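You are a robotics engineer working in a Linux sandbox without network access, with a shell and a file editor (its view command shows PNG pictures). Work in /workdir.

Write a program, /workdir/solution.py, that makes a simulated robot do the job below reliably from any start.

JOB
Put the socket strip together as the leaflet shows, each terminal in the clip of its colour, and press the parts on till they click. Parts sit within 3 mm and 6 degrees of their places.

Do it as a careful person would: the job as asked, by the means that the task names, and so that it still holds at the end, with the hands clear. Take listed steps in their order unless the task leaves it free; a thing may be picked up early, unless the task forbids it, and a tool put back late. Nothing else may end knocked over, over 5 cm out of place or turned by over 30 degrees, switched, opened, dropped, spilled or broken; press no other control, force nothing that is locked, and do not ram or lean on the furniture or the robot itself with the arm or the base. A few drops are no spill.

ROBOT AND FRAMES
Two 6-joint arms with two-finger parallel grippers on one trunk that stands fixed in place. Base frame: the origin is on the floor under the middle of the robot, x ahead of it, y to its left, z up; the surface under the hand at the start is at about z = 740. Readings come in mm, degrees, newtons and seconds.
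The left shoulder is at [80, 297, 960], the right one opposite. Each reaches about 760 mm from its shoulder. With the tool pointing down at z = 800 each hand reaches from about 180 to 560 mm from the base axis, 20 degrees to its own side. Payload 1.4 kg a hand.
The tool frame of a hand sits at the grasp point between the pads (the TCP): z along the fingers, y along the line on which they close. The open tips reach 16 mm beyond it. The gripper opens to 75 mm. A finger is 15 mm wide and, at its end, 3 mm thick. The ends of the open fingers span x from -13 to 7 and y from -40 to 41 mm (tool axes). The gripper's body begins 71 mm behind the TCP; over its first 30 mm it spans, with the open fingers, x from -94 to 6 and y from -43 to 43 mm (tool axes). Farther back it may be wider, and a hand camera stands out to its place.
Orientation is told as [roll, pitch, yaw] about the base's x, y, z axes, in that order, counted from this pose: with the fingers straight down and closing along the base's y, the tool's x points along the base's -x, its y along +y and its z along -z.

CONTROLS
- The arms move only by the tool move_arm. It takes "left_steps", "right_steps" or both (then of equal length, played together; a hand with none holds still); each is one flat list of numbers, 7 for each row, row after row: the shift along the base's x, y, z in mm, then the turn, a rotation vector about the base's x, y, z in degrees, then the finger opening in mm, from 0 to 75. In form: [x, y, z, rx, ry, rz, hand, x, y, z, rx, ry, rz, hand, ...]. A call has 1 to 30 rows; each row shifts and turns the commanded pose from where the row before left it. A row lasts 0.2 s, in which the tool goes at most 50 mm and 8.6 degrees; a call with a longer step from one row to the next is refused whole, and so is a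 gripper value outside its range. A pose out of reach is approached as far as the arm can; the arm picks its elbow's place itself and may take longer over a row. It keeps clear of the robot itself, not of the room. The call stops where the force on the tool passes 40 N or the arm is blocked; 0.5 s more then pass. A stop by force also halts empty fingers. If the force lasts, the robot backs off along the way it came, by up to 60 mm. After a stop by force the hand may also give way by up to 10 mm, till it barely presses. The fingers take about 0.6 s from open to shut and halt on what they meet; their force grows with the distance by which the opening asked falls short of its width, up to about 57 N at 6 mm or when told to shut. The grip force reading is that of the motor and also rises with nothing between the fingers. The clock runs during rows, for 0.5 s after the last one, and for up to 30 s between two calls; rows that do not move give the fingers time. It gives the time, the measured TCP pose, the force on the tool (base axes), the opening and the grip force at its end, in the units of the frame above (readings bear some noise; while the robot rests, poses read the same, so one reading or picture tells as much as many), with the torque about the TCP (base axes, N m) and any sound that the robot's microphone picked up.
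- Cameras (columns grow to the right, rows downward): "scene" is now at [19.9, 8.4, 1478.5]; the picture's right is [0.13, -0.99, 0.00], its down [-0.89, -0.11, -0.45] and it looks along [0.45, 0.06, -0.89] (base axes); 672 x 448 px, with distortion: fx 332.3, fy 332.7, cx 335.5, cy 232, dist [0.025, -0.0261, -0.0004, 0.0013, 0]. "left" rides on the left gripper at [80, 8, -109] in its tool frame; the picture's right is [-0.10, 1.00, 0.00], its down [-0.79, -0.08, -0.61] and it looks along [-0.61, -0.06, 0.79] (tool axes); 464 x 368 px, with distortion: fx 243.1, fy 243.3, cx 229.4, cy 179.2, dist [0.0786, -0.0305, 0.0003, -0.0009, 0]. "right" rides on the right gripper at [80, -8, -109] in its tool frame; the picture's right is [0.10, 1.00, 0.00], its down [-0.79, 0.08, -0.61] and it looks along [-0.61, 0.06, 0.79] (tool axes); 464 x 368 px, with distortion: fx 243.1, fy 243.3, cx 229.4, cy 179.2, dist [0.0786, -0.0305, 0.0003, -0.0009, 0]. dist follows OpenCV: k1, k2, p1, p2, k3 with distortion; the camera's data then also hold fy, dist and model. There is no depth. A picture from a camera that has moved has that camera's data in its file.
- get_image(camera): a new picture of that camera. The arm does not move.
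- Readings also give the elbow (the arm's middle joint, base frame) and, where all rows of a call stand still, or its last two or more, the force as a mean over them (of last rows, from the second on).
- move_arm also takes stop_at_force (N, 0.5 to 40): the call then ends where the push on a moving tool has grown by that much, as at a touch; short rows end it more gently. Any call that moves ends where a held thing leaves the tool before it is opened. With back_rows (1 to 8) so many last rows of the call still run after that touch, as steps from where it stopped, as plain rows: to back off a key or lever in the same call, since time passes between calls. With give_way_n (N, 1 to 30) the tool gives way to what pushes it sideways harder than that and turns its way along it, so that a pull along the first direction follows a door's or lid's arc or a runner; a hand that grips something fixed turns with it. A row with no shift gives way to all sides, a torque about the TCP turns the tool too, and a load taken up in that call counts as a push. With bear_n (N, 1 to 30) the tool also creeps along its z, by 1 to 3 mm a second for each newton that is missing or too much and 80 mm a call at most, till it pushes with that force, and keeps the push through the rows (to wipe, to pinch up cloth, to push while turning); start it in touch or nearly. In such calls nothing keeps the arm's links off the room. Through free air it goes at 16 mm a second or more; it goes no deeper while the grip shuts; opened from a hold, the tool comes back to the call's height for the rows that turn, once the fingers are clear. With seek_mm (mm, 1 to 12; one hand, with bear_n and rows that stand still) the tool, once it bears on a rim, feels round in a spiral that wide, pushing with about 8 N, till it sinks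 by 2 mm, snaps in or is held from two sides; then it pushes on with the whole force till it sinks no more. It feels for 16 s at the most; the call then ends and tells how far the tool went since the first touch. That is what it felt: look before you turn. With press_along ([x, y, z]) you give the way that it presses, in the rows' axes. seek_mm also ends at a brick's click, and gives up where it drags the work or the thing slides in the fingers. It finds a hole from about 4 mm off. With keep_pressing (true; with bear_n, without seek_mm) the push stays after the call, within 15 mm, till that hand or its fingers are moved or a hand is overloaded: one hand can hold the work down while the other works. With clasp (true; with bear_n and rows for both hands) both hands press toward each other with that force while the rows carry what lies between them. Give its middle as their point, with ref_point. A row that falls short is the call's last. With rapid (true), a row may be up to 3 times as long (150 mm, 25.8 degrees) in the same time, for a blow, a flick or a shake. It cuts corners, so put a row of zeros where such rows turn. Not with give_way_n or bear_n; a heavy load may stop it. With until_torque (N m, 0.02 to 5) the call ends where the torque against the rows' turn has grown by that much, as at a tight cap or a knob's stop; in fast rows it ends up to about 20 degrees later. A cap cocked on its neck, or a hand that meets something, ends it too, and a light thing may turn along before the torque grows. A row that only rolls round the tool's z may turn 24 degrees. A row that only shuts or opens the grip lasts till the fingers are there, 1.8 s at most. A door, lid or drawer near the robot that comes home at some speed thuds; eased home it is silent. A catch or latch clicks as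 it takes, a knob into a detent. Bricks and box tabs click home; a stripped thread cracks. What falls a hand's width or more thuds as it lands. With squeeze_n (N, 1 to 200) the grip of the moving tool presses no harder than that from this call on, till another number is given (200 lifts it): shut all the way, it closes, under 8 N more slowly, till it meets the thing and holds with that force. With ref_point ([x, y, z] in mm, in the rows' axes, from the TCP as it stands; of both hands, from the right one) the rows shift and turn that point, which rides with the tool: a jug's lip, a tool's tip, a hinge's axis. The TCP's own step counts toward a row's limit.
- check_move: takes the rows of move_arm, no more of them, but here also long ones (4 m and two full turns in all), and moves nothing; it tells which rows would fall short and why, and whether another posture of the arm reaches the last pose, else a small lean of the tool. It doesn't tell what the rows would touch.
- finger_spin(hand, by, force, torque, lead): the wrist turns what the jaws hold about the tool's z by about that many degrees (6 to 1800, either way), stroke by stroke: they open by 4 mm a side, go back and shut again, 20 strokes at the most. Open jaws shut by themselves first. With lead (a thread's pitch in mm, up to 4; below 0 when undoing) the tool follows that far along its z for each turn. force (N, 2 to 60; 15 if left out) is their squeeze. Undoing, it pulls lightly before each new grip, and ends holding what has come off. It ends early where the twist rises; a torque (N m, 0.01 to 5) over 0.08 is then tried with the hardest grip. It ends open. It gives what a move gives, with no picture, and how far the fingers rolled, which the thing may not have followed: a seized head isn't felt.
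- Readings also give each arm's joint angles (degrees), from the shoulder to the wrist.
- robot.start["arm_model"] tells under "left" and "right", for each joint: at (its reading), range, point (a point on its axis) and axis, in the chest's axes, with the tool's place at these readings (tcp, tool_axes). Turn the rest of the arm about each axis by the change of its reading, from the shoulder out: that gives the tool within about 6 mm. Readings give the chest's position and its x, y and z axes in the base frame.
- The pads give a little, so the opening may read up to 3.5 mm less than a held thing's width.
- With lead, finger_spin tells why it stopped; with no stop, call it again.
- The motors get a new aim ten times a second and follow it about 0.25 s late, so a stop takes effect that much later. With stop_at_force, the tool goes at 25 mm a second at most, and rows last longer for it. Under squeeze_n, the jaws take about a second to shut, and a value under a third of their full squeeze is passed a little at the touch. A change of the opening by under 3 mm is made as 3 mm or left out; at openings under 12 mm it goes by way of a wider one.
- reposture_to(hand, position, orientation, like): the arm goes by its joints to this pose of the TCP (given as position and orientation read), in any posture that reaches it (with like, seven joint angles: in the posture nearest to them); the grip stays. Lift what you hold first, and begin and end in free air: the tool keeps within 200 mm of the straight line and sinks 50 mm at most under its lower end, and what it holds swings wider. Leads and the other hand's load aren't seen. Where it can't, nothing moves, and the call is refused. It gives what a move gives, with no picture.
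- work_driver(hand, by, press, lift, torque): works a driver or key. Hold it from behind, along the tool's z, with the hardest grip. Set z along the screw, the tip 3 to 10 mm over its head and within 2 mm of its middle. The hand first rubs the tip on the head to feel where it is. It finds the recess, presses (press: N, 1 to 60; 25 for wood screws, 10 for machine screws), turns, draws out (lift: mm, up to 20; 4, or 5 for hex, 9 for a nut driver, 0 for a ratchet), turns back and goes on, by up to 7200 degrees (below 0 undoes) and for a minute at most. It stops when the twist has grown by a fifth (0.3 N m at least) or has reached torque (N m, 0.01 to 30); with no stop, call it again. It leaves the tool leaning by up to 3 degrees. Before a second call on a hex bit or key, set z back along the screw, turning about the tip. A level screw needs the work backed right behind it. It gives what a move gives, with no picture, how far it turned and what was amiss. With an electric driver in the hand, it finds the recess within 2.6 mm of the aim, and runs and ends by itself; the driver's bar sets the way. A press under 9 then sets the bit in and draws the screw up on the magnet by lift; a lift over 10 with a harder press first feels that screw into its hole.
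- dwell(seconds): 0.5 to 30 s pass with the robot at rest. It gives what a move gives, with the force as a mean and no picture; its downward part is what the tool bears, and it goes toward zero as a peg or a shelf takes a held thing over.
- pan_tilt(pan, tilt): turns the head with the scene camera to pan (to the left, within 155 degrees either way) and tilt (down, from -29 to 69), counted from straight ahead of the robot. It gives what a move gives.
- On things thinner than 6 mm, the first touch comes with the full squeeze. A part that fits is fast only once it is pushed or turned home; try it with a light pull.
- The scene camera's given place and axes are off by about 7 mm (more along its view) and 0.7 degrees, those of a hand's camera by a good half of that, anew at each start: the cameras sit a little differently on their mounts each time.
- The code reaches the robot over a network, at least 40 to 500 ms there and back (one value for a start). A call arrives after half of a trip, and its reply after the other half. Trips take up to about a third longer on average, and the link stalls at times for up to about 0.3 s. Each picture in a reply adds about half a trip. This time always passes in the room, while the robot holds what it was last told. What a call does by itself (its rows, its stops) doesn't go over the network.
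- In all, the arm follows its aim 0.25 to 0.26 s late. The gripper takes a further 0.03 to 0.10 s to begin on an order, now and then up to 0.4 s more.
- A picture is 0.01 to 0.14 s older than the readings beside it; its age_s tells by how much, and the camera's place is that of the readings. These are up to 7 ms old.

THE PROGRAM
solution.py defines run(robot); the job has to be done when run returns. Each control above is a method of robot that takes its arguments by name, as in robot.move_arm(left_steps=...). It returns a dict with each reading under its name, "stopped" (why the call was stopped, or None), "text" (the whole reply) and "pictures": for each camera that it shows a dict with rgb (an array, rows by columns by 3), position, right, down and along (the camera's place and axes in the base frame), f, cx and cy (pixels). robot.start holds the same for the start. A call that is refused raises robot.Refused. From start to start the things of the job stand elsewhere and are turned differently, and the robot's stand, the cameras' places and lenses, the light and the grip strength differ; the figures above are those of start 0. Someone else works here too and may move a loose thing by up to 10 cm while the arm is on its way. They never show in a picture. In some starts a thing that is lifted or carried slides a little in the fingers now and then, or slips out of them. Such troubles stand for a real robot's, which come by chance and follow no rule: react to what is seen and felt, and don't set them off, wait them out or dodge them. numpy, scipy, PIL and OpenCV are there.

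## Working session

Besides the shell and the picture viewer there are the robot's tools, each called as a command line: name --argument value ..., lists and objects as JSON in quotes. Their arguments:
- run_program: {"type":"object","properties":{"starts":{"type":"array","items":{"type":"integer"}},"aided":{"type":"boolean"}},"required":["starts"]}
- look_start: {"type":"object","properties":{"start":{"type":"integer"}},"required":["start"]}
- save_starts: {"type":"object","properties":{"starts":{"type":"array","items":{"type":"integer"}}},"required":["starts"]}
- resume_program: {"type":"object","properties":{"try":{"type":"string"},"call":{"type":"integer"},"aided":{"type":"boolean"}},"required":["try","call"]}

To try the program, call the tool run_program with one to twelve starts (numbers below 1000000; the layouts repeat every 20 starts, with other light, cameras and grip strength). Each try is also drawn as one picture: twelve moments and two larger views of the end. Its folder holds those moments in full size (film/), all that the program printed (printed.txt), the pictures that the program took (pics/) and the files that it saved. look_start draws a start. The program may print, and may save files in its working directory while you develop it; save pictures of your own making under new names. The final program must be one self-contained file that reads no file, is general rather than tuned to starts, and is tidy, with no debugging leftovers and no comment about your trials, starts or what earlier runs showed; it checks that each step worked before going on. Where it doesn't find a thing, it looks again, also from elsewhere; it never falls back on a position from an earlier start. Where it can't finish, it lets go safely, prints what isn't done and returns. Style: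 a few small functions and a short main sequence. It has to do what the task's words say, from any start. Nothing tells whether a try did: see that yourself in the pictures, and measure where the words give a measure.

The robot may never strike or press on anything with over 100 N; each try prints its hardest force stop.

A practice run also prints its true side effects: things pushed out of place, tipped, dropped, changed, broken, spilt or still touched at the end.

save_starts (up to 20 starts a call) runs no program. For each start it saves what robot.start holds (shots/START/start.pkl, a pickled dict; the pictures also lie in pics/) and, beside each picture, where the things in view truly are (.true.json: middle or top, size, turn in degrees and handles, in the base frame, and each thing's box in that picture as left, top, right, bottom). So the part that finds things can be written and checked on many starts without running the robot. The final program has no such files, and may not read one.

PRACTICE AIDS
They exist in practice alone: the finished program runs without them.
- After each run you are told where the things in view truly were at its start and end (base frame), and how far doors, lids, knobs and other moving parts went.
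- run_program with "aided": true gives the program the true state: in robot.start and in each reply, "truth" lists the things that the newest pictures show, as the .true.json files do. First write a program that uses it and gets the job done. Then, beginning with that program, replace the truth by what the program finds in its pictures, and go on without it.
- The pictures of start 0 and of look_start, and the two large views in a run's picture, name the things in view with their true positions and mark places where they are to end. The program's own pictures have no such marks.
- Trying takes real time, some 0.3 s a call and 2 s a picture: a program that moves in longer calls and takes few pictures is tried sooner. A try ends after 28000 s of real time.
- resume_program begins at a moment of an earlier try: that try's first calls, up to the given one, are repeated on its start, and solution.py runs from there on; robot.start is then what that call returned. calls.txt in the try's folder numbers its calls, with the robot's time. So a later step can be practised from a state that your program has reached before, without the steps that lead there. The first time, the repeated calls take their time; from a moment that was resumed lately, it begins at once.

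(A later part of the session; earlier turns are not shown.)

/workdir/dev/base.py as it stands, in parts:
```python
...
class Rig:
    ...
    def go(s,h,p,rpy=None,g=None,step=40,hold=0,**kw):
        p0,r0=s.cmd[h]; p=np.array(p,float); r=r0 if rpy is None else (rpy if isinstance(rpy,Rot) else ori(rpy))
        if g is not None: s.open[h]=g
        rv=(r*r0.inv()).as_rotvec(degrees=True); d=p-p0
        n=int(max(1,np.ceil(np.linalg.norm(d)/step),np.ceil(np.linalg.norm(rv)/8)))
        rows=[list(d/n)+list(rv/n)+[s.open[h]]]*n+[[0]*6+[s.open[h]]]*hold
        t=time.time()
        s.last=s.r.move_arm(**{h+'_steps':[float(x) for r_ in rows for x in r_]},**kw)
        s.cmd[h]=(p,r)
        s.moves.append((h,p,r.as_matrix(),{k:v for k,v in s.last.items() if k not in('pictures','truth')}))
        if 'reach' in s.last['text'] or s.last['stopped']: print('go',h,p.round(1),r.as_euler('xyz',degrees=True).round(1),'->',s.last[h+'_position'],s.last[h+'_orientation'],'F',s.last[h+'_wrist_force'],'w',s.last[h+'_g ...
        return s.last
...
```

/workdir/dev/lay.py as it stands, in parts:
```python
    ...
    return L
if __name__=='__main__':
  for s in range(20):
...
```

View /workdir/pics/m0.png

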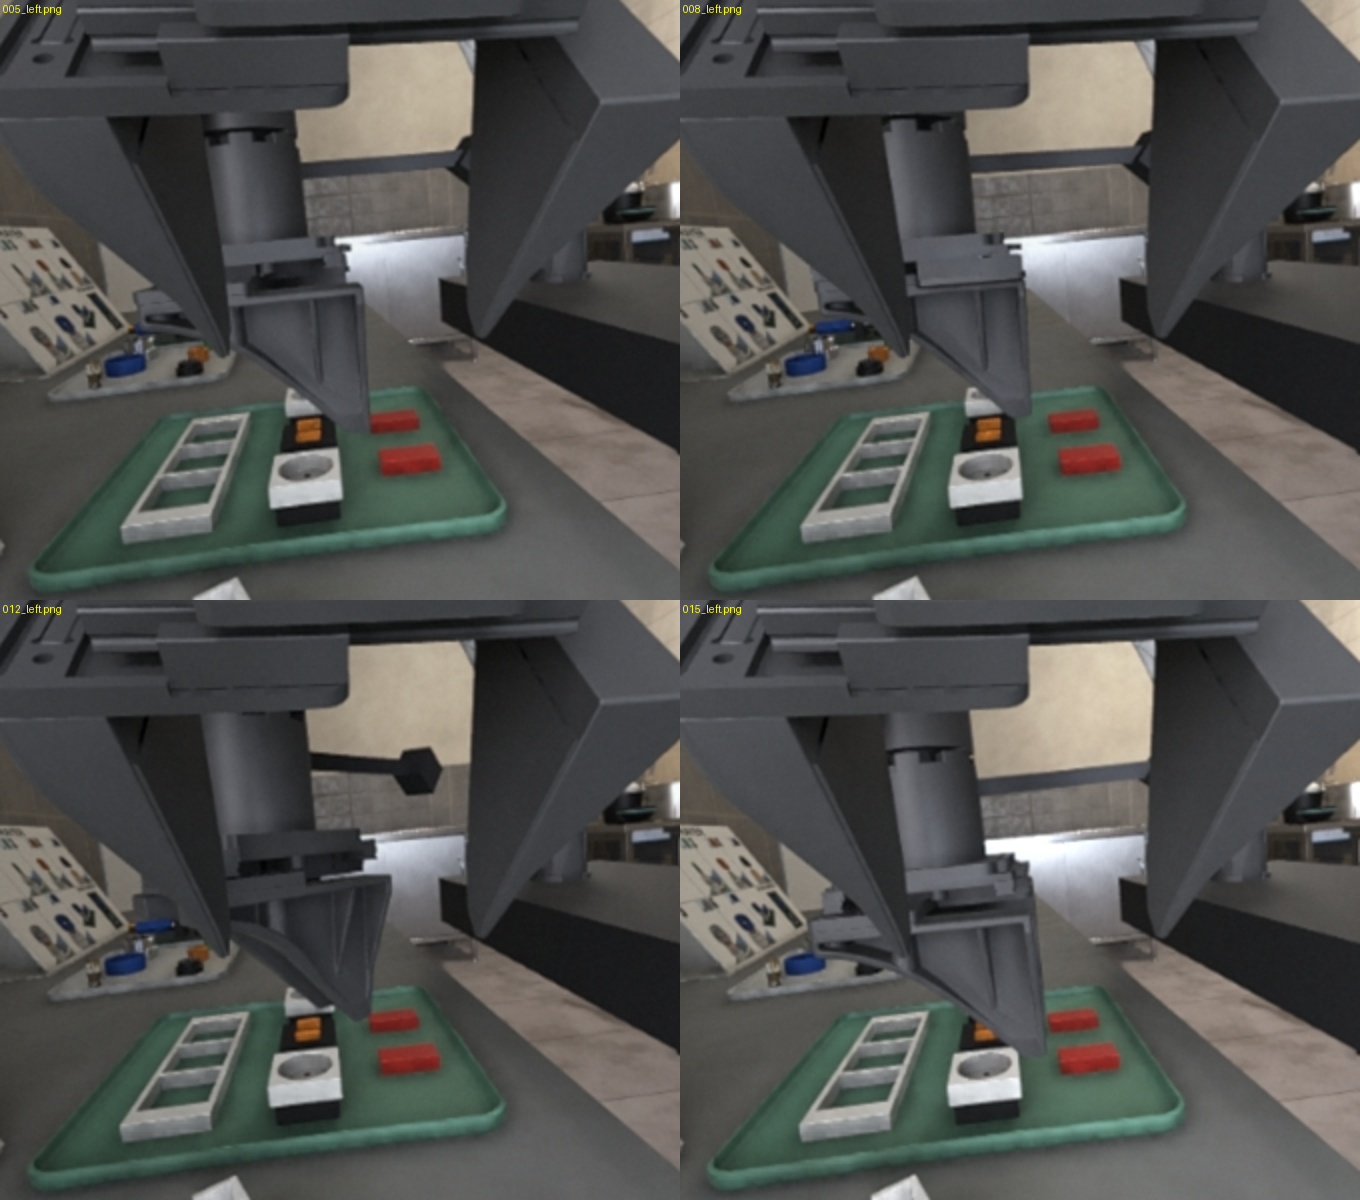

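```bash
cd /workdir; cat > dev/fric.py <<'EOF'
import pickle,numpy as np,sys
from scipy.spatial.transform import Rotation as Rot
np.set_printoptions(linewidth=200,suppress=True,precision=2)
moves,model,chest=pickle.load(open(sys.argv[1],'rb'))
R0=np.diag([-1.,1,-1]); J=[0,1,3,4,5,6]
def fk(m,q):
    T=np.eye(4); cols=[]
    for j,x in zip(J,q):
        ax=np.array(m['axis'][j]);ax/=np.linalg.norm(ax);p=np.array(m['point'][j])
        cols.append((T[:3,:3]@ax,T[:3,:3]@p+T[:3,3]+chest))
        R=Rot.from_rotvec(ax*np.radians(x-m['at'][j])).as_matrix()
        S=np.eye(4);S[:3,:3]=R;S[:3,3]=p-R@p;T=T@S
    p=T[:3,:3]@m['tcp']+T[:3,3]+chest; R=T[:3,:3]@np.array(m['tool_axes']).T
    Jm=np.array([np.r_[np.cross(a,p-c)*np.pi/180,a] for a,c in cols]).T
    return p,R,Jm
def ik(m,p,R,q):
    q=np.array(q,float)
    for _ in range(8):
        p1,R1,Jm=fk(m,q); e=np.r_[p-p1,Rot.from_matrix(R@R1.T).as_rotvec(degrees=True)]
        q+=np.linalg.solve(Jm,e)
    return q
prev=None
for i,(h,p,R,r) in enumerate(moves):
    if h!='left' or i<8: continue
    q0=np.array(r[h+'_joint angles'])[J]
    qm=ik(model[h],np.array(r[h+'_position']),Rot.from_euler('xyz',r[h+'_orientation'],degrees=True).as_matrix()@R0,q0)
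    qc=ik(model[h],p,R@R0,q0)
    if prev is not None and (i<32 or i>68): print(i,'dcmd',qc-prev[0],'dq',qm-prev[1],'lag',qc-qm,r[h+'_wrist_force'])
    prev=(qc,qm)
print(fk(model['left'],qm)[2])
EOF
python3 dev/fric.py runs/005_start0/moves.pkl
```

```text
9 dcmd [-0.09  0.41 -0.71  0.3  -0.   -0.09] dq [-0.03  0.04 -0.    0.03 -0.07 -0.03] lag [ 0.29  0.97 -0.48 -0.07  0.29  0.38] [-3.7, 1.9, 0.7]
10 dcmd [-0.09  0.41 -0.72  0.31 -0.   -0.09] dq [-0.02  0.12 -0.27  0.01 -0.   -0.02] lag [ 0.21  1.26 -0.93  0.23  0.29  0.31] [-6.1, 2.2, 0.8]
11 dcmd [-0.09  0.42 -0.73  0.31 -0.   -0.09] dq [-0.02  0.57 -0.98  0.12 -0.   -0.02] lag [ 0.15  1.11 -0.69  0.42  0.29  0.25] [-6.0, 2.3, -0.6]
12 dcmd [-0.09  0.42 -0.74  0.32 -0.   -0.09] dq [-0.04  0.28 -0.54  0.33  0.07  0.06] lag [ 0.1   1.25 -0.88  0.41  0.22  0.1 ] [-5.1, 2.5, 0.3]
13 dcmd [-0.09  0.42 -0.75  0.32 -0.   -0.09] dq [-0.03  0.49 -0.88  0.39 -0.   -0.03] lag [ 0.05  1.18 -0.75  0.34  0.22  0.05] [-5.2, 2.8, -0.1]
14 dcmd [ 0.09 -0.42  0.75 -0.32  0.    0.09] dq [ 0.03 -0.04  0.04 -0.07 -0.07  0.03] lag [ 0.1   0.79 -0.04  0.1   0.29  0.1 ] [-2.5, 0.1, 0.6]
15 dcmd [ 0.09 -0.42  0.74 -0.32  0.    0.09] dq [ 0.02 -0.06  0.08 -0.02 -0.   -0.08] lag [ 0.17  0.43  0.62 -0.2   0.29  0.27] [0.8, -1.0, 0.8]
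16 dcmd [ 0.09 -0.42  0.73 -0.31  0.    0.09] dq [ 0.05 -0.02  0.93 -0.21  0.01  0.05] lag [ 0.21  0.03  0.42 -0.3   0.28  0.31] [2.3, -0.9, 0.6]
17 dcmd [ 0.09 -0.41  0.72 -0.31  0.    0.09] dq [ 0.03  0.1   0.59 -0.19  0.08  0.03] lag [ 0.27 -0.49  0.55 -0.42  0.21  0.37] [2.9, -0.5, 0.1]
18 dcmd [ 0.09 -0.41  0.71 -0.3   0.    0.09] dq [ 0.03 -0.08  0.68 -0.32  0.    0.03] lag [ 0.33 -0.82  0.59 -0.41  0.21  0.43] [4.5, -0.9, -0.8]
19 dcmd [ 0.09 -0.41  0.71 -0.3   0.    0.09] dq [ 0.01 -0.03  0.84 -0.39  0.    0.01] lag [ 0.41 -1.2   0.45 -0.32  0.2   0.52] [5.1, -1.2, -0.4]
20 dcmd [ 0.09 -0.41  0.7  -0.3   0.    0.09] dq [ 0.09 -0.08  0.65 -0.21 -0.07  0.19] lag [ 0.41 -1.52  0.5  -0.4   0.27  0.42] [5.2, -2.5, -2.3]
21 dcmd [ 0.09 -0.4   0.69 -0.29  0.    0.09] dq [ 0.02 -0.28  0.44 -0.16 -0.    0.02] lag [ 0.49 -1.64  0.75 -0.53  0.27  0.5 ] [5.8, -0.9, -1.4]
22 dcmd [ 0.09 -0.4   0.69 -0.29  0.    0.09] dq [ 0.27 -0.45  0.74 -0.29 -0.01  0.27] lag [ 0.31 -1.59  0.7  -0.52  0.28  0.32] [6.1, -2.2, -1.4]
23 dcmd [ 0.09 -0.4   0.68 -0.28  0.    0.09] dq [-0.   -0.39  0.92 -0.53  0.   -0.  ] lag [ 0.41 -1.6   0.46 -0.27  0.28  0.42] [5.5, -1.7, -0.9]
24 dcmd [-0.09  0.4  -0.68  0.28 -0.   -0.09] dq [-0.01 -0.01  0.01 -0.01  0.   -0.01] lag [ 0.33 -1.2  -0.23  0.02  0.28  0.34] [3.1, -1.3, -0.6]
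25 dcmd [-0.09  0.4  -0.69  0.29 -0.   -0.09] dq [ 0.01 -0.05  0.1  -0.04  0.   -0.09] lag [ 0.22 -0.75 -1.01  0.34  0.28  0.34] [0.9, 0.5, -1.0]
26 dcmd [-0.09  0.4  -0.69  0.29 -0.   -0.09] dq [ 0.01  0.09 -0.62  0.11 -0.    0.02] lag [ 0.12 -0.44 -1.08  0.53  0.28  0.23] [-2.3, 1.0, -2.0]
27 dcmd [-0.09  0.41 -0.7   0.3  -0.   -0.09] dq [-0.06  0.   -0.9   0.4   0.07  0.05] lag [ 0.09 -0.04 -0.89  0.43  0.21  0.09] [-2.3, 1.6, -1.3]
28 dcmd [-0.09  0.41 -0.71  0.3  -0.   -0.09] dq [-0.09 -0.07 -0.54  0.12 -0.07 -0.09] lag [ 0.09  0.44 -1.05  0.61  0.28  0.09] [-3.7, 1.1, -0.5]
29 dcmd [-0.25 -0.15  0.26 -0.11 -0.   -0.25] dq [-0.11 -0.01 -0.07  0.09 -0.   -0.01] lag [-0.05  0.31 -0.73  0.41  0.28 -0.15] [-2.1, 0.2, -0.4]
30 dcmd [-0.25 -0.14  0.25 -0.11 -0.   -0.25] dq [-0.08  0.   -0.03  0.03  0.    0.02] lag [-0.22  0.16 -0.44  0.28  0.28 -0.42] [-1.3, 0.2, -1.4]
31 dcmd [-0.25 -0.14  0.25 -0.1  -0.   -0.25] dq [-0.27  0.06 -0.15  0.09  0.   -0.27] lag [-0.2  -0.04 -0.05  0.08  0.28 -0.4 ] [1.4, -0.8, 0.2]
69 dcmd [ 0.29 -0.62 -0.01  0.17  0.68  0.83] dq [ 0.22 -0.05 -0.02  0.43  0.64  0.22] lag [-0.05 -0.29 -0.3   0.21  0.33  0.29] [-1.2, 1.3, -1.6]
70 dcmd [ 0.  0. -0.  0. -0.  0.] dq [-0.02  0.03 -0.06  0.02 -0.   -0.02] lag [-0.03 -0.32 -0.24  0.18  0.33  0.31] [-1.8, 1.0, -1.1]
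71 dcmd [-1.62  0.3   1.44 -3.28 -1.42 -2.11] dq [-1.42  0.05  0.39 -2.43 -0.45 -1.14] lag [-0.23 -0.08  0.81 -0.67 -0.63 -0.66] [1.6, -1.2, 1.8]
72 dcmd [ 2.11 -2.88  5.76 -2.25  0.53  1.57] dq [ 1.61 -1.31  6.37 -2.59 -0.04  0.32] lag [ 0.27 -1.64  0.2  -0.34 -0.06  0.59] [3.9, -0.9, -1.6]
73 dcmd [-0.88  3.88 -8.36  6.59  2.35  0.16] dq [-0.38  0.78 -7.26  5.13  1.76  0.12] lag [-0.23  1.45 -0.9   1.13  0.53  0.64] [-3.3, 0.8, 1.0]
74 dcmd [-0.43 -0.66  2.08 -3.64 -2.65 -0.66] dq [-0.43  0.07  0.25 -1.65 -1.21 -0.06] lag [-0.22  0.73  0.94 -0.86 -0.91  0.04] [0.8, -0.7, 2.2]
75 dcmd [ 1.05 -0.4   0.02  2.65  0.83  1.26] dq [0.38 0.01 0.71 1.27 0.02 0.71] lag [ 0.46  0.32  0.24  0.52 -0.09  0.59] [0.2, 1.3, 0.8]
76 dcmd [ 0.72 -0.76 -0.43  0.8   2.57  2.51] dq [ 0.7  -0.06 -0.06  0.87  1.89  2.53] lag [ 0.48 -0.38 -0.12  0.45  0.59  0.57] [0.8, -0.1, 0.5]
77 dcmd [-3.12  3.22 -4.11  1.66 -4.8  -2.51] dq [-2.64  1.39 -3.1   1.43 -3.38 -1.67] lag [ 0.    1.45 -1.14  0.68 -0.83 -0.27] [-5.5, 0.7, 1.2]
78 dcmd [-0.15 -1.86  2.71 -3.29  0.6  -2.08] dq [-0.02 -0.06  1.07 -2.03 -0.08 -1.91] lag [-0.13 -0.35  0.5  -0.57 -0.16 -0.44] [3.2, -1.4, 0.2]
79 dcmd [-0.  0.  0.  0.  0. -0.] dq [-0.01 -0.03  0.06 -0.17 -0.   -0.11] lag [-0.12 -0.32  0.43 -0.4  -0.16 -0.33] [4.2, -1.1, 0.5]
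80 dcmd [ 2.93 -2.65  4.13 -0.74  3.29  0.94] dq [ 2.71 -1.48  3.93 -0.5   2.57  0.21] lag [ 0.1  -1.49  0.63 -0.64  0.57  0.4 ] [5.0, -1.2, -0.5]
81 dcmd [-0.23  1.51 -4.09  2.92 -2.87  0.38] dq [-0.09 -0.07 -2.47  1.49 -1.5   0.3 ] lag [-0.04  0.09 -0.99  0.78 -0.8   0.48] [-1.8, 0.5, -0.9]
82 dcmd [-3.1  -0.14  1.83 -3.73 -1.58 -1.64] dq [-3.15  0.07 -0.01 -2.23 -1.52 -0.64] lag [ 0.02 -0.11  0.85 -0.72 -0.86 -0.52] [2.9, -1.6, 0.7]
83 dcmd [ 2.25 -0.45 -1.18  1.74  1.79  2.57] dq [ 2.03 -0.11  0.04  0.81  0.54  1.32] lag [ 0.24 -0.45 -0.38  0.21  0.39  0.73] [1.7, -0.7, 0.1]
84 dcmd [-1.38 -0.19  2.74 -1.49  0.33 -4.41] dq [-0.77  0.09  1.47 -0.54  0.39 -2.88] lag [-0.37 -0.73  0.89 -0.75  0.32 -0.81] [3.5, -2.0, -0.3]
85 dcmd [ 2.07 -0.19 -0.33  2.26  2.47  6.27] dq [ 1.37 -0.02  0.06  1.26  2.26  4.48] lag [ 0.34 -0.91  0.5   0.26  0.54  0.98] [0.6, 0.4, -0.7]
86 dcmd [-2.17  0.46  0.96 -2.61 -3.19 -3.18] dq [-1.66 -0.02  1.52 -2.33 -1.74 -1.48] lag [-0.17 -0.43 -0.06 -0.02 -0.91 -0.72] [2.9, -1.6, -0.5]
87 dcmd [ 1.16  1.54 -1.23 -0.78 -0.96  1.12] dq [ 0.38  0.15 -0.58 -0.43 -1.27 -0.01] lag [ 0.61  0.96 -0.71 -0.37 -0.6   0.41] [-4.5, 1.5, 0.7]
88 dcmd [0. 0. 0. 0. 0. 0.] dq [ 0.04  0.02 -0.04  0.01  0.    0.04] lag [ 0.57  0.94 -0.68 -0.38 -0.6   0.37] [-6.2, 2.0, 0.0]
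89 dcmd [ 1.05 -2.35  0.49  0.72  1.45  0.46] dq [ 1.09 -0.12 -0.1   0.14  0.22  0.29] lag [ 0.53 -1.29 -0.09  0.2   0.64  0.55] [3.4, -0.3, -2.1]
90 dcmd [-0.18 -0.34  2.86 -0.35  0.75 -0.81] dq [-0.   -0.21  2.42 -0.    1.03 -0.12] lag [ 0.35 -1.42  0.34 -0.15  0.35 -0.14] [3.6, -1.1, -1.3]
91 dcmd [ -0.2    4.58 -10.55   7.6   -0.37   1.23] dq [-0.09  1.9  -9.51  6.27 -0.05  0.42] lag [ 0.24  1.26 -0.7   1.18  0.03  0.67] [-3.5, 1.1, 0.8]
92 dcmd [-1.5  -2.76  6.48 -6.97 -1.27 -4.37] dq [-1.13  0.08  4.91 -4.76 -0.35 -3.13] lag [-0.13 -1.58  0.87 -1.04 -0.88 -0.57] [5.0, -2.0, -0.4]
93 dcmd [ 1.49 -2.84  5.56 -3.33  1.47  3.01] dq [ 0.88 -2.82  5.72 -3.77  0.13  1.58] lag [ 0.48 -1.6   0.71 -0.6   0.46  0.86] [5.3, -2.0, -1.1]
94 dcmd [ -1.55   5.81 -10.17   9.15  -0.42  -0.24] dq [-0.81  3.01 -8.87  7.69  0.01  0.08] lag [-0.25  1.19 -0.59  0.86  0.03  0.55] [-4.4, 2.1, 1.4]
95 dcmd [ 1.05 -5.04  7.88 -4.59  0.45 -0.06] dq [ 0.38 -2.34  6.59 -2.9   0.08  0.05] lag [ 0.42 -1.5   0.7  -0.83  0.4   0.43] [3.9, -1.4, -0.4]
96 dcmd [ 0.68  3.22 -2.59 -2.42  0.71  1.72] dq [ 0.52  0.29 -0.54 -3.14  0.57  1.24] lag [ 0.58  1.42 -1.35 -0.1   0.54  0.9 ] [-5.4, 2.5, -0.1]
97 dcmd [ 0.  0.  0. -0.  0. -0.] dq [ 0.07  0.05 -0.08  0.03  0.14  0.16] lag [ 0.52  1.38 -1.27 -0.14  0.4   0.74] [-4.2, 2.3, 0.1]
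98 dcmd [-0.4  -0.58 -0.31  1.31 -1.32 -4.23] dq [-0.13 -0.09 -0.26  0.2  -0.19 -2.93] lag [ 0.25  0.88 -1.32  0.98 -0.73 -0.57] [-3.2, 1.5, 0.2]
99 dcmd [-1.14 -0.39  1.42 -2.4  -2.59  0.71] dq [-0.53  0.1  -0.07 -1.09 -2.3  -0.09] lag [-0.37  0.39  0.16 -0.33 -1.02  0.23] [0.5, -0.6, -0.1]
100 dcmd [ 1.61 -0.5  -3.72  6.17  3.   -0.25] dq [ 0.96 -0.05 -2.69  5.16  1.57  0.02] lag [ 0.29 -0.07 -0.87  0.67  0.41 -0.04] [-2.5, 1.4, -1.0]
101 dcmd [-1.93  3.27 -4.35  2.08 -0.76  0.85] dq [-1.35  1.79 -3.99  1.91 -0.01  0.35] lag [-0.29  1.41 -1.22  0.84 -0.34  0.45] [-5.6, 1.2, 0.1]
102 dcmd [ 2.68 -1.61  5.77 -6.12  4.06  1.79] dq [ 2.14 -0.01  3.96 -4.61  3.18  1.55] lag [ 0.25 -0.2   0.58 -0.67  0.54  0.69] [1.9, -0.6, -0.2]
103 dcmd [-0.3  -1.38 -0.29  1.92 -2.89  0.82] dq [-0.11 -0.06  0.03  0.96 -1.63  0.88] lag [ 0.06 -1.52  0.26  0.29 -0.72  0.63] [3.7, -1.5, -1.9]
104 dcmd [-1.09 -2.82  4.85 -3.98  1.19 -3.88] dq [-0.88 -2.48  4.12 -2.75  0.19 -2.7 ] lag [-0.14 -1.87  1.   -0.94  0.28 -0.55] [5.0, -2.3, -0.9]
105 dcmd [ 1.2   5.49 -8.37  5.89  1.65  2.38] dq [ 0.58  2.4  -6.17  3.7   1.64  1.2 ] lag [ 0.47  1.22 -1.21  1.25  0.28  0.63] [-4.0, 3.3, 0.7]
106 dcmd [ 0.  0. -0.  0.  0.  0.] dq [ 0.02  0.04 -0.14  0.45  0.07  0.03] lag [ 0.45  1.18 -1.07  0.8   0.21  0.6 ] [-4.9, 2.5, -0.3]
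107 dcmd [-0.96 -4.68  8.57 -6.61 -2.01  0.92] dq [-0.37 -1.91  6.86 -4.91 -1.12  0.91] lag [-0.13 -1.59  0.63 -0.89 -0.68  0.62] [4.8, -1.7, -1.8]
108 dcmd [-0.36  1.94 -4.25  2.75 -1.91  0.66] dq [-0.32 -0.15 -2.88  1.32 -1.95  0.45] lag [-0.16  0.5  -0.73  0.53 -0.64  0.83] [-3.1, 0.6, -0.5]
109 dcmd [-1.21  0.71  0.2   1.38  1.65 -2.42] dq [-1.28 -0.01  0.18  1.45  0.6  -1.17] lag [-0.09  1.22 -0.72  0.46  0.41 -0.43] [-4.8, 1.0, -0.1]
110 dcmd [ 3.47  4.11 -6.95  5.54  2.57 -0.31] dq [ 3.17  3.79 -6.36  4.94  2.29 -0.36] lag [ 0.21  1.55 -1.31  1.06  0.69 -0.37] [-5.5, 2.0, 0.0]
111 dcmd [-2.11 -2.37  3.86 -2.1  -3.    0.57] dq [-1.86 -0.07  2.04 -0.53 -1.54 -0.02] lag [-0.04 -0.74  0.51 -0.51 -0.77  0.22] [4.8, -2.3, -0.3]
112 dcmd [-0.22 -1.86  3.6  -4.62 -3.23  2.46] dq [-0.03 -1.18  3.59 -4.49 -3.11  2.07] lag [-0.23 -1.43  0.52 -0.64 -0.89  0.61] [4.5, -3.1, -0.6]
113 dcmd [ 2.65 -3.58  6.68 -7.02  5.13 -1.64] dq [ 2.2  -3.74  6.7  -6.77  3.68 -0.25] lag [ 0.22 -1.26  0.51 -0.89  0.55 -0.78] [5.8, -1.6, -0.9]
[[-2.99 -2.37 -5.71 -3.92  1.11  0.31]
 [-6.18  0.95  2.3   1.58  2.7  -0.7 ]
 [-0.   -6.5  -3.62  0.34 -0.46  0.01]
 [ 0.    0.37  0.37  0.37  0.93 -0.05]
 [ 0.    0.93  0.93  0.93 -0.37 -0.01]
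 [-1.    0.    0.    0.    0.05  1.  ]]
```

```bash
cd /workdir; cat > dev/vis.py <<'EOF'
import numpy as np, cv2, json, pickle
from scipy.spatial.transform import Rotation as Rot
from scipy.ndimage import map_coordinates
np.set_printoptions(linewidth=200,suppress=True,precision=2)
R0=np.diag([-1.,1,-1])
def pose(p=(0,0,0),rv=(0,0,0)):
    T=np.eye(4);T[:3,:3]=Rot.from_rotvec(rv,degrees=True).as_matrix();T[:3,3]=p;return T
def flat(x,y,z,yaw): return pose((x,y,z),(0,0,yaw))
def tf(T,P): return P@T[:3,:3].T+T[:3,3]
inv=np.linalg.inv
def rv(T): return Rot.from_matrix(T[:3,:3]).as_rotvec(degrees=True)
def toolpose(r,h):
    T=np.eye(4);T[:3,:3]=Rot.from_euler('xyz',r[h+'_orientation'],degrees=True).as_matrix()@R0;T[:3,3]=r[h+'_position'];return T
def campose(p):
    T=np.eye(4);T[:3,:3]=Rot.from_matrix(np.array([p['right'],p['down'],p['along']]).T).as_matrix();T[:3,3]=p['position'];return T
def project(p,P):
    x,y=P[...,0]/P[...,2],P[...,1]/P[...,2];k1,k2,p1,p2,k3=p['dist'];r=np.minimum(x*x+y*y,2.5);g=1+r*(k1+r*(k2+r*k3))
    return np.stack([p['cx']+p['f']*(x*g+2*p1*x*y+p2*(r+2*x*x)),p['cy']+p['fy']*(y*g+p1*(r+2*y*y)+2*p2*x*y)],-1)
def B(x0,x1,y0,y1,z0,z1): return [[min(x0,x1),min(y0,y1),z0],[max(x0,x1),max(y0,y1),z1]]
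def C(x,y,sx,sy,z0,z1): return B(x-sx/2,x+sx/2,y-sy/2,y+sy/2,z0,z1)
def edges(boxes,step=2.5):
    """returns box idx, frac coords, direction, outward"""
    boxes=np.array(boxes,float);I=[];F=[];D=[];O=[]
    for i,(lo,hi) in enumerate(boxes):
        for a in range(3):
            b,c=(a+1)%3,(a+2)%3;n=max(1,int(round((hi[a]-lo[a])/step)))
            for u in (0,1):
                for v in (0,1):
                    f=np.zeros((n,3));f[:,a]=(np.arange(n)+.5)/n;f[:,b]=u;f[:,c]=v
                    P=lo+f*(hi-lo);occ=[];dirs=[]
                    for s,t in ((1,1),(1,-1),(-1,-1),(-1,1)):
                        d=np.zeros(3);d[b]=s;d[c]=t;Q=P+d*.1;dirs.append(d)
                        occ.append(((Q[:,None]>boxes[:,0])&(Q[:,None]<boxes[:,1])).all(2).any(1))
                    occ=np.array(occ);k=(occ.sum(0)%2==1)
                    o=((~occ).T@np.array(dirs))
                    I+=[i]*k.sum();F+=list(f[k]);D+=[np.eye(3)[a]]*k.sum();O+=list(o[k])
    return np.array(I),np.array(F),np.array(D),np.array(O)
def pts(boxes,E):
    b=np.array(boxes,float)[E[0]];return b[:,0]+E[1]*(b[:,1]-b[:,0])
def hidden(P,eye,boxes):
    boxes=np.array(boxes,float);d=eye-P;d[np.abs(d)<1e-9]=1e-9
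    t0=(boxes[None,:,0]-P[:,None])/d[:,None];t1=(boxes[None,:,1]-P[:,None])/d[:,None]
    a=np.minimum(t0,t1).max(2);b=np.maximum(t0,t1).min(2)
    return ((a<b)&(b>0)&(a<1)).any(1)
def sample(img,uv):
    return np.stack([map_coordinates(img[...,c],[uv[...,1],uv[...,0]],order=3,prefilter=False,mode='nearest') for c in range(img.shape[2])],-1)
def prep(p):
    if 'img' not in p: p['img']=np.sqrt(p['rgb'].astype(np.float32)+8)*16
    return p['img']
def search(p,uv,n,R):
    img=prep(p);s=np.arange(-R-1,R+1.01,.5);t=np.stack([-n[:,1],n[:,0]],1)
    prof=sum(sample(img,uv[:,None]+n[:,None]*s[None,:,None]+t[:,None]*k) for k in (-1,0,1))/3
    g=np.linalg.norm(prof[:,2:]-prof[:,:-2],axis=2);s=s[1:-1]
    pk=(g[:,1:-1]>=g[:,:-2])&(g[:,1:-1]>g[:,2:])
    sc=np.where(pk,g[:,1:-1]*np.exp(-.5*(s[1:-1]/(R*.7))**2),0);j=sc.argmax(1)+1;i=np.arange(len(j))
    a,b,c=g[i,j-1],g[i,j],g[i,j+1]
    off=s[j]+.25*(a-c)/np.minimum(a-2*b+c,-1e-6)
    w=np.where(sc.max(1)>0,np.clip((b-3)/15,0,1),0)
    return np.where(w>0,off,0),w
def fmask(p,Ttc,w,grow=3):
    m=np.zeros(p['rgb'].shape[:2],np.uint8);Tct=inv(Ttc)
    for s in (-1,1):
        V=np.array([[6,0,16],[-8,0,16],[6,3,16],[-8,3,16],[6,0,-52],[6,27,-52],[-60,0,-28],[-60,20,-52],[-60,0,-52]],float)
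        V[:,1]=s*(V[:,1]+w/2)
        L=np.concatenate([a+(b-a)*np.linspace(0,1,5)[:,None] for a in V for b in V])
        cv2.fillConvexPoly(m,cv2.convexHull(project(p,tf(Tct,L)).round().astype(np.int32)),1)
    m[270:]=1
    return cv2.dilate(m,np.ones((2*grow+1,)*2,np.uint8))
def visible(p,Tco,boxes,E,mask=None):
    P=pts(boxes,E);Pc=tf(Tco,P);uv=project(p,Pc);h,w=p['rgb'].shape[:2]
    ok=(Pc[:,2]>20)&(uv[:,0]>3)&(uv[:,0]<w-4)&(uv[:,1]>3)&(uv[:,1]<h-4)&(np.hypot(Pc[:,0],Pc[:,1])<1.35*Pc[:,2])
    ok&=~hidden(P+E[3]*.15,inv(Tco)[:3,3],boxes)
    if mask is not None: ok[ok]&=mask[uv[ok,1].round().astype(int),uv[ok,0].round().astype(int)]==0
    t=project(p,tf(Tco,P+E[2]))-uv;L=np.linalg.norm(t,axis=1);ok&=L>.15
    n=np.stack([-t[:,1],t[:,0]],1)/L[:,None]
    return ok,uv,n,np.minimum(L,1)
def coarse(p,uv,n,R,angles):
    img=cv2.GaussianBlur(prep(p),(0,0),.8);gx=cv2.Sobel(img,cv2.CV_32F,1,0)/8;gy=cv2.Sobel(img,cv2.CV_32F,0,1)/8
    G=[]
    for a in np.arange(12)*np.pi/12:
        g=np.linalg.norm(gx*np.cos(a)+gy*np.sin(a),axis=2);o=np.linalg.norm(-gx*np.sin(a)+gy*np.cos(a),axis=2)
        G.append(np.pad(np.tanh(np.maximum(g-.7*o,0)/15),R+60))
    best=(-1,);c=uv.mean(0)
    for a in angles:
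        Rm=Rot.from_euler('z',a,degrees=True).as_matrix()[:2,:2];q=((uv-c)@Rm.T+c).round().astype(int)+60;nn=n@Rm.T
        k=np.round(np.arctan2(nn[:,1],nn[:,0])/np.pi*12).astype(int)%12
        S=sum(G[kk][y:y+2*R+1,x:x+2*R+1] for (x,y),kk in zip(q,k))/len(q)
        y,x=np.unravel_index(S.argmax(),S.shape)
        if S.max()>best[0]: best=(S.max(),(uv-c)@Rm.T+c+[x-R,y-R])
    return best
def gn(f,x,W,iters=3,eps=1e-3):
    for _ in range(iters):
        r=f(x);J=np.stack([(f(x+eps*e)-r)/eps for e in np.eye(len(x))],1)
        w=W(r);H=J.T@(J*w[:,None]);x=x-np.linalg.solve(H,J.T@(w*r))
    return x,H
def fit6(p,Tco0,boxes,E,mask=None,sig=(10,10,10,4,4,4),R=25,angles=(-4,-2,0,2,4),ranges=(5,3,2,1.5,1.5)):
    sig=np.array(sig,float);T=lambda x:Tco0@pose(x[:3],x[3:]);x=np.zeros(6);P=pts(boxes,E)
    if R:
        ok,uv,n,L=visible(p,T(x),boxes,E,mask);s,q=coarse(p,uv[ok],n[ok],R,angles)
        x,H=gn(lambda x:np.r_[(project(p,tf(T(x),P[ok]))-q).ravel()/20,x/sig],x,lambda r:np.ones(len(r)))
    for Rr in ranges:
        ok,uv,n,L=visible(p,T(x),boxes,E,mask);uv,n=uv[ok],n[ok];off,w=search(p,uv,n,Rr);w=w*L[ok];q=uv+n*off[:,None]
        x,H=gn(lambda x:np.r_[((project(p,tf(T(x),P[ok]))-q)*n).sum(1),x/sig],x,lambda r:np.r_[w/(1+(r[:-6]/(Rr/3))**2),np.ones(6)])
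    r=((project(p,tf(T(x),P[ok]))-q)*n).sum(1)
    return T(x),dict(ok=ok,q=q,n=n,w=w,r=r,score=(w*(np.abs(r)<.7)).sum()/L[ok].sum(),H=H)
def draw(p,items,scale=3,pad=25,crop=True):
    im=cv2.resize(np.ascontiguousarray(p['rgb']),None,fx=scale,fy=scale,interpolation=cv2.INTER_CUBIC);al=[]
    for uv,col in items:
        for u,v in uv: cv2.circle(im,(int(round((u+.5)*scale-.5)),int(round((v+.5)*scale-.5))),1 if scale>3 else 0,col,-1)
        al+=list(uv)
    if crop:
        al=np.array(al);a=np.maximum((al.min(0)-pad)*scale,0).astype(int);b=((al.max(0)+pad)*scale).astype(int);im=im[a[1]:b[1],a[0]:b[0]]
    return im[::-1,::-1]
def tile(ims,out,W=1800):
    rows=[[]];x=0
    for im in ims:
        if x+im.shape[1]>W and rows[-1]: rows.append([]);x=0
        rows[-1].append(im);x+=im.shape[1]
    H=sum(max(i.shape[0] for i in r) for r in rows);W=max(sum(i.shape[1] for i in r) for r in rows);o=np.zeros((H,W,3),np.uint8);y=0
    for r in rows:
        x=0
        for im in r: o[y:y+im.shape[0],x:x+im.shape[1]]=im;x+=im.shape[1]
        y+=max(i.shape[0] for i in r)
    cv2.imwrite(out,o[...,::-1])
EOF
cat > dev/dims.py <<'EOF'
from vis import *
def ring(x,ox,oy,ix,iy,z0,z1): return [B(x-ox/2,x+ox/2,s*iy/2,s*oy/2,z0,z1) for s in(-1,1)]+[B(x+s*ix/2,x+s*ox/2,-iy/2,iy/2,z0,z1) for s in(-1,1)]
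def housing(L=190,W=59,H=38,t=3,fl=3,nw=19,nz=16,cp=46,cox=23,coy=33,cix=19,ciy=29,ch=7):
    b=[C(0,0,L,W,0,fl)]+[B(-L/2,L/2,s*W/2,s*(W/2-t),fl,H) for s in(-1,1)]
    for e in(-1,1):
        b+=[B(e*L/2,e*(L/2-t),s*nw/2,s*(W/2-t),fl,H) for s in(-1,1)]+[B(e*L/2,e*(L/2-t),-nw/2,nw/2,fl,nz)]
    for x in(-cp,0,cp): b+=ring(x,cox,coy,cix,ciy,fl,ch)
    return b
def ladder(L,W,win,wy,pitch,z0,z1):
    b=[B(-L/2,L/2,s*wy/2,s*W/2,z0,z1) for s in(-1,1)]
    for s in(-1,1): b+=[B(s*win/2,s*(pitch-win/2),-wy/2,wy/2,z0,z1),B(s*(pitch+win/2),s*L/2,-wy/2,wy/2,z0,z1)]
    return b
def carrier(L=190,W=59,H=14,win=42,wy=42,pitch=54,z=6,lL=170,lW=52,lt=3): return ladder(L,W,win,wy,pitch,z,H)+[B(-lL/2,lL/2,s*lW/2,s*(lW/2-lt),0,z) for s in(-1,1)]
def cover(L=190,W=59,H=12,win=49,wy=49,pitch=54): return ladder(L,W,win,wy,pitch,0,H)
def terminal(a=18,b=28,H=17): return [C(0,0,a,b,0,H)]
def rocker(a=23,b=47,H=12): return [C(0,0,a,b,0,H)]
def grommet(a=12,b=26,H=24,g=4,w=18): return [C(0,0,g,w,0,H)]+[B(s*g/2,s*a/2,-b/2,b/2,0,H) for s in(-1,1)]
def socket(a=48,H=30,z=16,b=41): return [C(0,0,b,b,0,z),C(0,0,a,a,z,H)]
def switch(a=48,H=27,z=16,z2=20,b=41,lx=12,lw=7,ll=20): return [C(0,0,b,b,0,z),C(0,0,a,a,z,z2)]+[C(s*lx,0,lw,ll,z2,H) for s in(-1,1)]
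import inspect
def defaults(fn): return {k:float(v.default) for k,v in inspect.signature(fn).parameters.items()}
def bundle(fn,views,fixed,rounds=5,out=None,scale=3,sig=(10,10,10,4,4,4),R=25,**init):
    """views: list of (pic, Tco guess, mask)"""
    d=defaults(fn);d.update(init);keys=[k for k in d if k not in fixed];E=edges(fn(**d),1.5)
    Ts=[fit6(p,T,fn(**d),E,m,sig=sig,R=R)[0] for p,T,m in views];d0=np.array([d[k] for k in keys]);sig=np.array(sig)
    for it in range(rounds):
        rr=3 if it<2 else 1.5
        F=[fit6(p,T,fn(**d),E,m,R=0,ranges=(rr,),sig=sig/5) for (p,_,m),T in zip(views,Ts)];Ts=[f[0] for f in F];nk=len(keys)
        def res(x):
            P=pts(fn(**{**d,**dict(zip(keys,x[:nk]))}),E);o=[]
            for i,((p,T0,_),T,(_,f)) in enumerate(zip(views,Ts,F)):
                y=x[nk+6*i:nk+6*i+6];o.append(((project(p,tf(T@pose(y[:3],y[3:]),P[f['ok']]))-f['q'])*f['n']).sum(1))
            for i,((p,T0,_),T) in enumerate(zip(views,Ts)):
                y=x[nk+6*i:nk+6*i+6];D=inv(T0)@T@pose(y[:3],y[3:]);o.append(np.r_[D[:3,3],rv(D)]/sig)
            return np.concatenate(o+[(x[:nk]-d0)/3])
        w=np.concatenate([f['w'] for _,f in F]);n=len(w)
        x,H=gn(res,np.r_[[d[k] for k in keys],np.zeros(6*len(views))],lambda r:np.r_[w/(1+(r[:n]/(rr/3))**2),np.ones(len(r)-n)])
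        d.update(zip(keys,x[:nk]));Ts=[T@pose(x[nk+6*i:nk+6*i+3],x[nk+6*i+3:nk+6*i+6]) for i,T in enumerate(Ts)]
    sd=np.sqrt(np.diag(inv(H)))
    print(fn.__name__,', '.join(f'{k}={d[k]:.2f}({s:.2f})' for k,s in zip(keys,sd)),'scores',np.array([f['score'] for _,f in F]))
    ims=[]
    for (p,_,m),T in zip(views,Ts):
        ok,uv,n,L=visible(p,T,fn(**d),E,m);ims.append(draw(p,[(uv[ok],(255,255,0))],scale,8))
    return d,Ts,ims
def load(run):
    o=[]
    for name,c,_,p,r in pickle.load(open(f'/workdir/runs/{run}/log.pkl','rb')):
        if c=='scene':continue
        Tt=toolpose(r,c);Tc=campose(p);o.append((name,c,p,Tc,fmask(p,inv(Tt)@Tc,r[c+'_gripper_width'],5),r))
    return o
if __name__=='__main__':
    L=load('004_start0');Th=flat(400,121,740,-65)
    V=[L[i] for i in (0,1,2,3,4,5,16,17)]
    d,Ts,ims=bundle(housing,[(p,inv(Tc)@Th,m) for _,_,p,Tc,m,_ in V],['L'])
    tile([ims[i] for i in (0,3,6,7)],'/workdir/pics/m0.png')
    for v,T in zip(V,Ts):
        Tc=Th@inv(T);Tt=toolpose(v[5],v[1]);Tt2=Tc@inv(v[3])@Tt
        print(v[5]['left_orientation'],'tcp err',Tt2[:3,3]-Tt[:3,3],'rot err',rv(Tt2@inv(Tt)),'tool',rv(inv(Tt)@Tt2))
EOF
cd dev; time python3 dims.py
```

```text
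housing W=58.95(0.05), H=37.39(0.11), t=3.00(0.02), fl=3.95(0.13), nw=17.96(0.09), nz=15.38(0.14), cp=46.61(0.05), cox=22.83(0.08), coy=32.80(0.09), cix=18.11(0.08), ciy=27.84(0.08), ch=6.98(0.12) scores [0.51 0.67 0.67 0.44 0.42 0.66 0.55 0.7 ]
[-0.4, -0.7, 24.0] tcp err [-6.41  7.98 -3.16] rot err [-1.88  0.76 -3.8 ] tool [1.45 1.49 3.77]
[-0.3, -0.7, 25.6] tcp err [-4.52  7.68 -3.06] rot err [-1.73  1.16 -3.64] tool [1.1  1.81 3.62]
[0.3, 1.3, -19.0] tcp err [ 1.    7.66 -0.27] rot err [ 1.15  2.49 -2.92] tool [-0.34  2.71  2.93]
[-0.9, 1.5, -64.1] tcp err [ 0.95  5.97 -6.44] rot err [ 3.62 -2.37 -2.74] tool [-3.78  2.26  2.61]
[0.4, -0.7, -65.7] tcp err [ 2.15  5.13 -7.08] rot err [ 4.04 -2.57 -3.  ] tool [-3.97  2.61  3.07]
[1.3, -0.3, 78.9] tcp err [-6.55 -0.8  -1.27] rot err [ 0.75  1.65 -3.41] tool [-1.75 -0.49  3.41]
[-1.5, -34.5, -65.1] tcp err [ 1.12  4.27 -6.23] rot err [ 1.31  1.27 -3.1 ] tool [2.25 1.78 2.17]
[-0.7, -34.8, 24.7] tcp err [-3.97  9.49 -5.89] rot err [ 3.35  2.8  -2.88] tool [-1.82  1.2   4.76]
real	0m15.466s
user	0m14.195s
sys	0m2.846s
```

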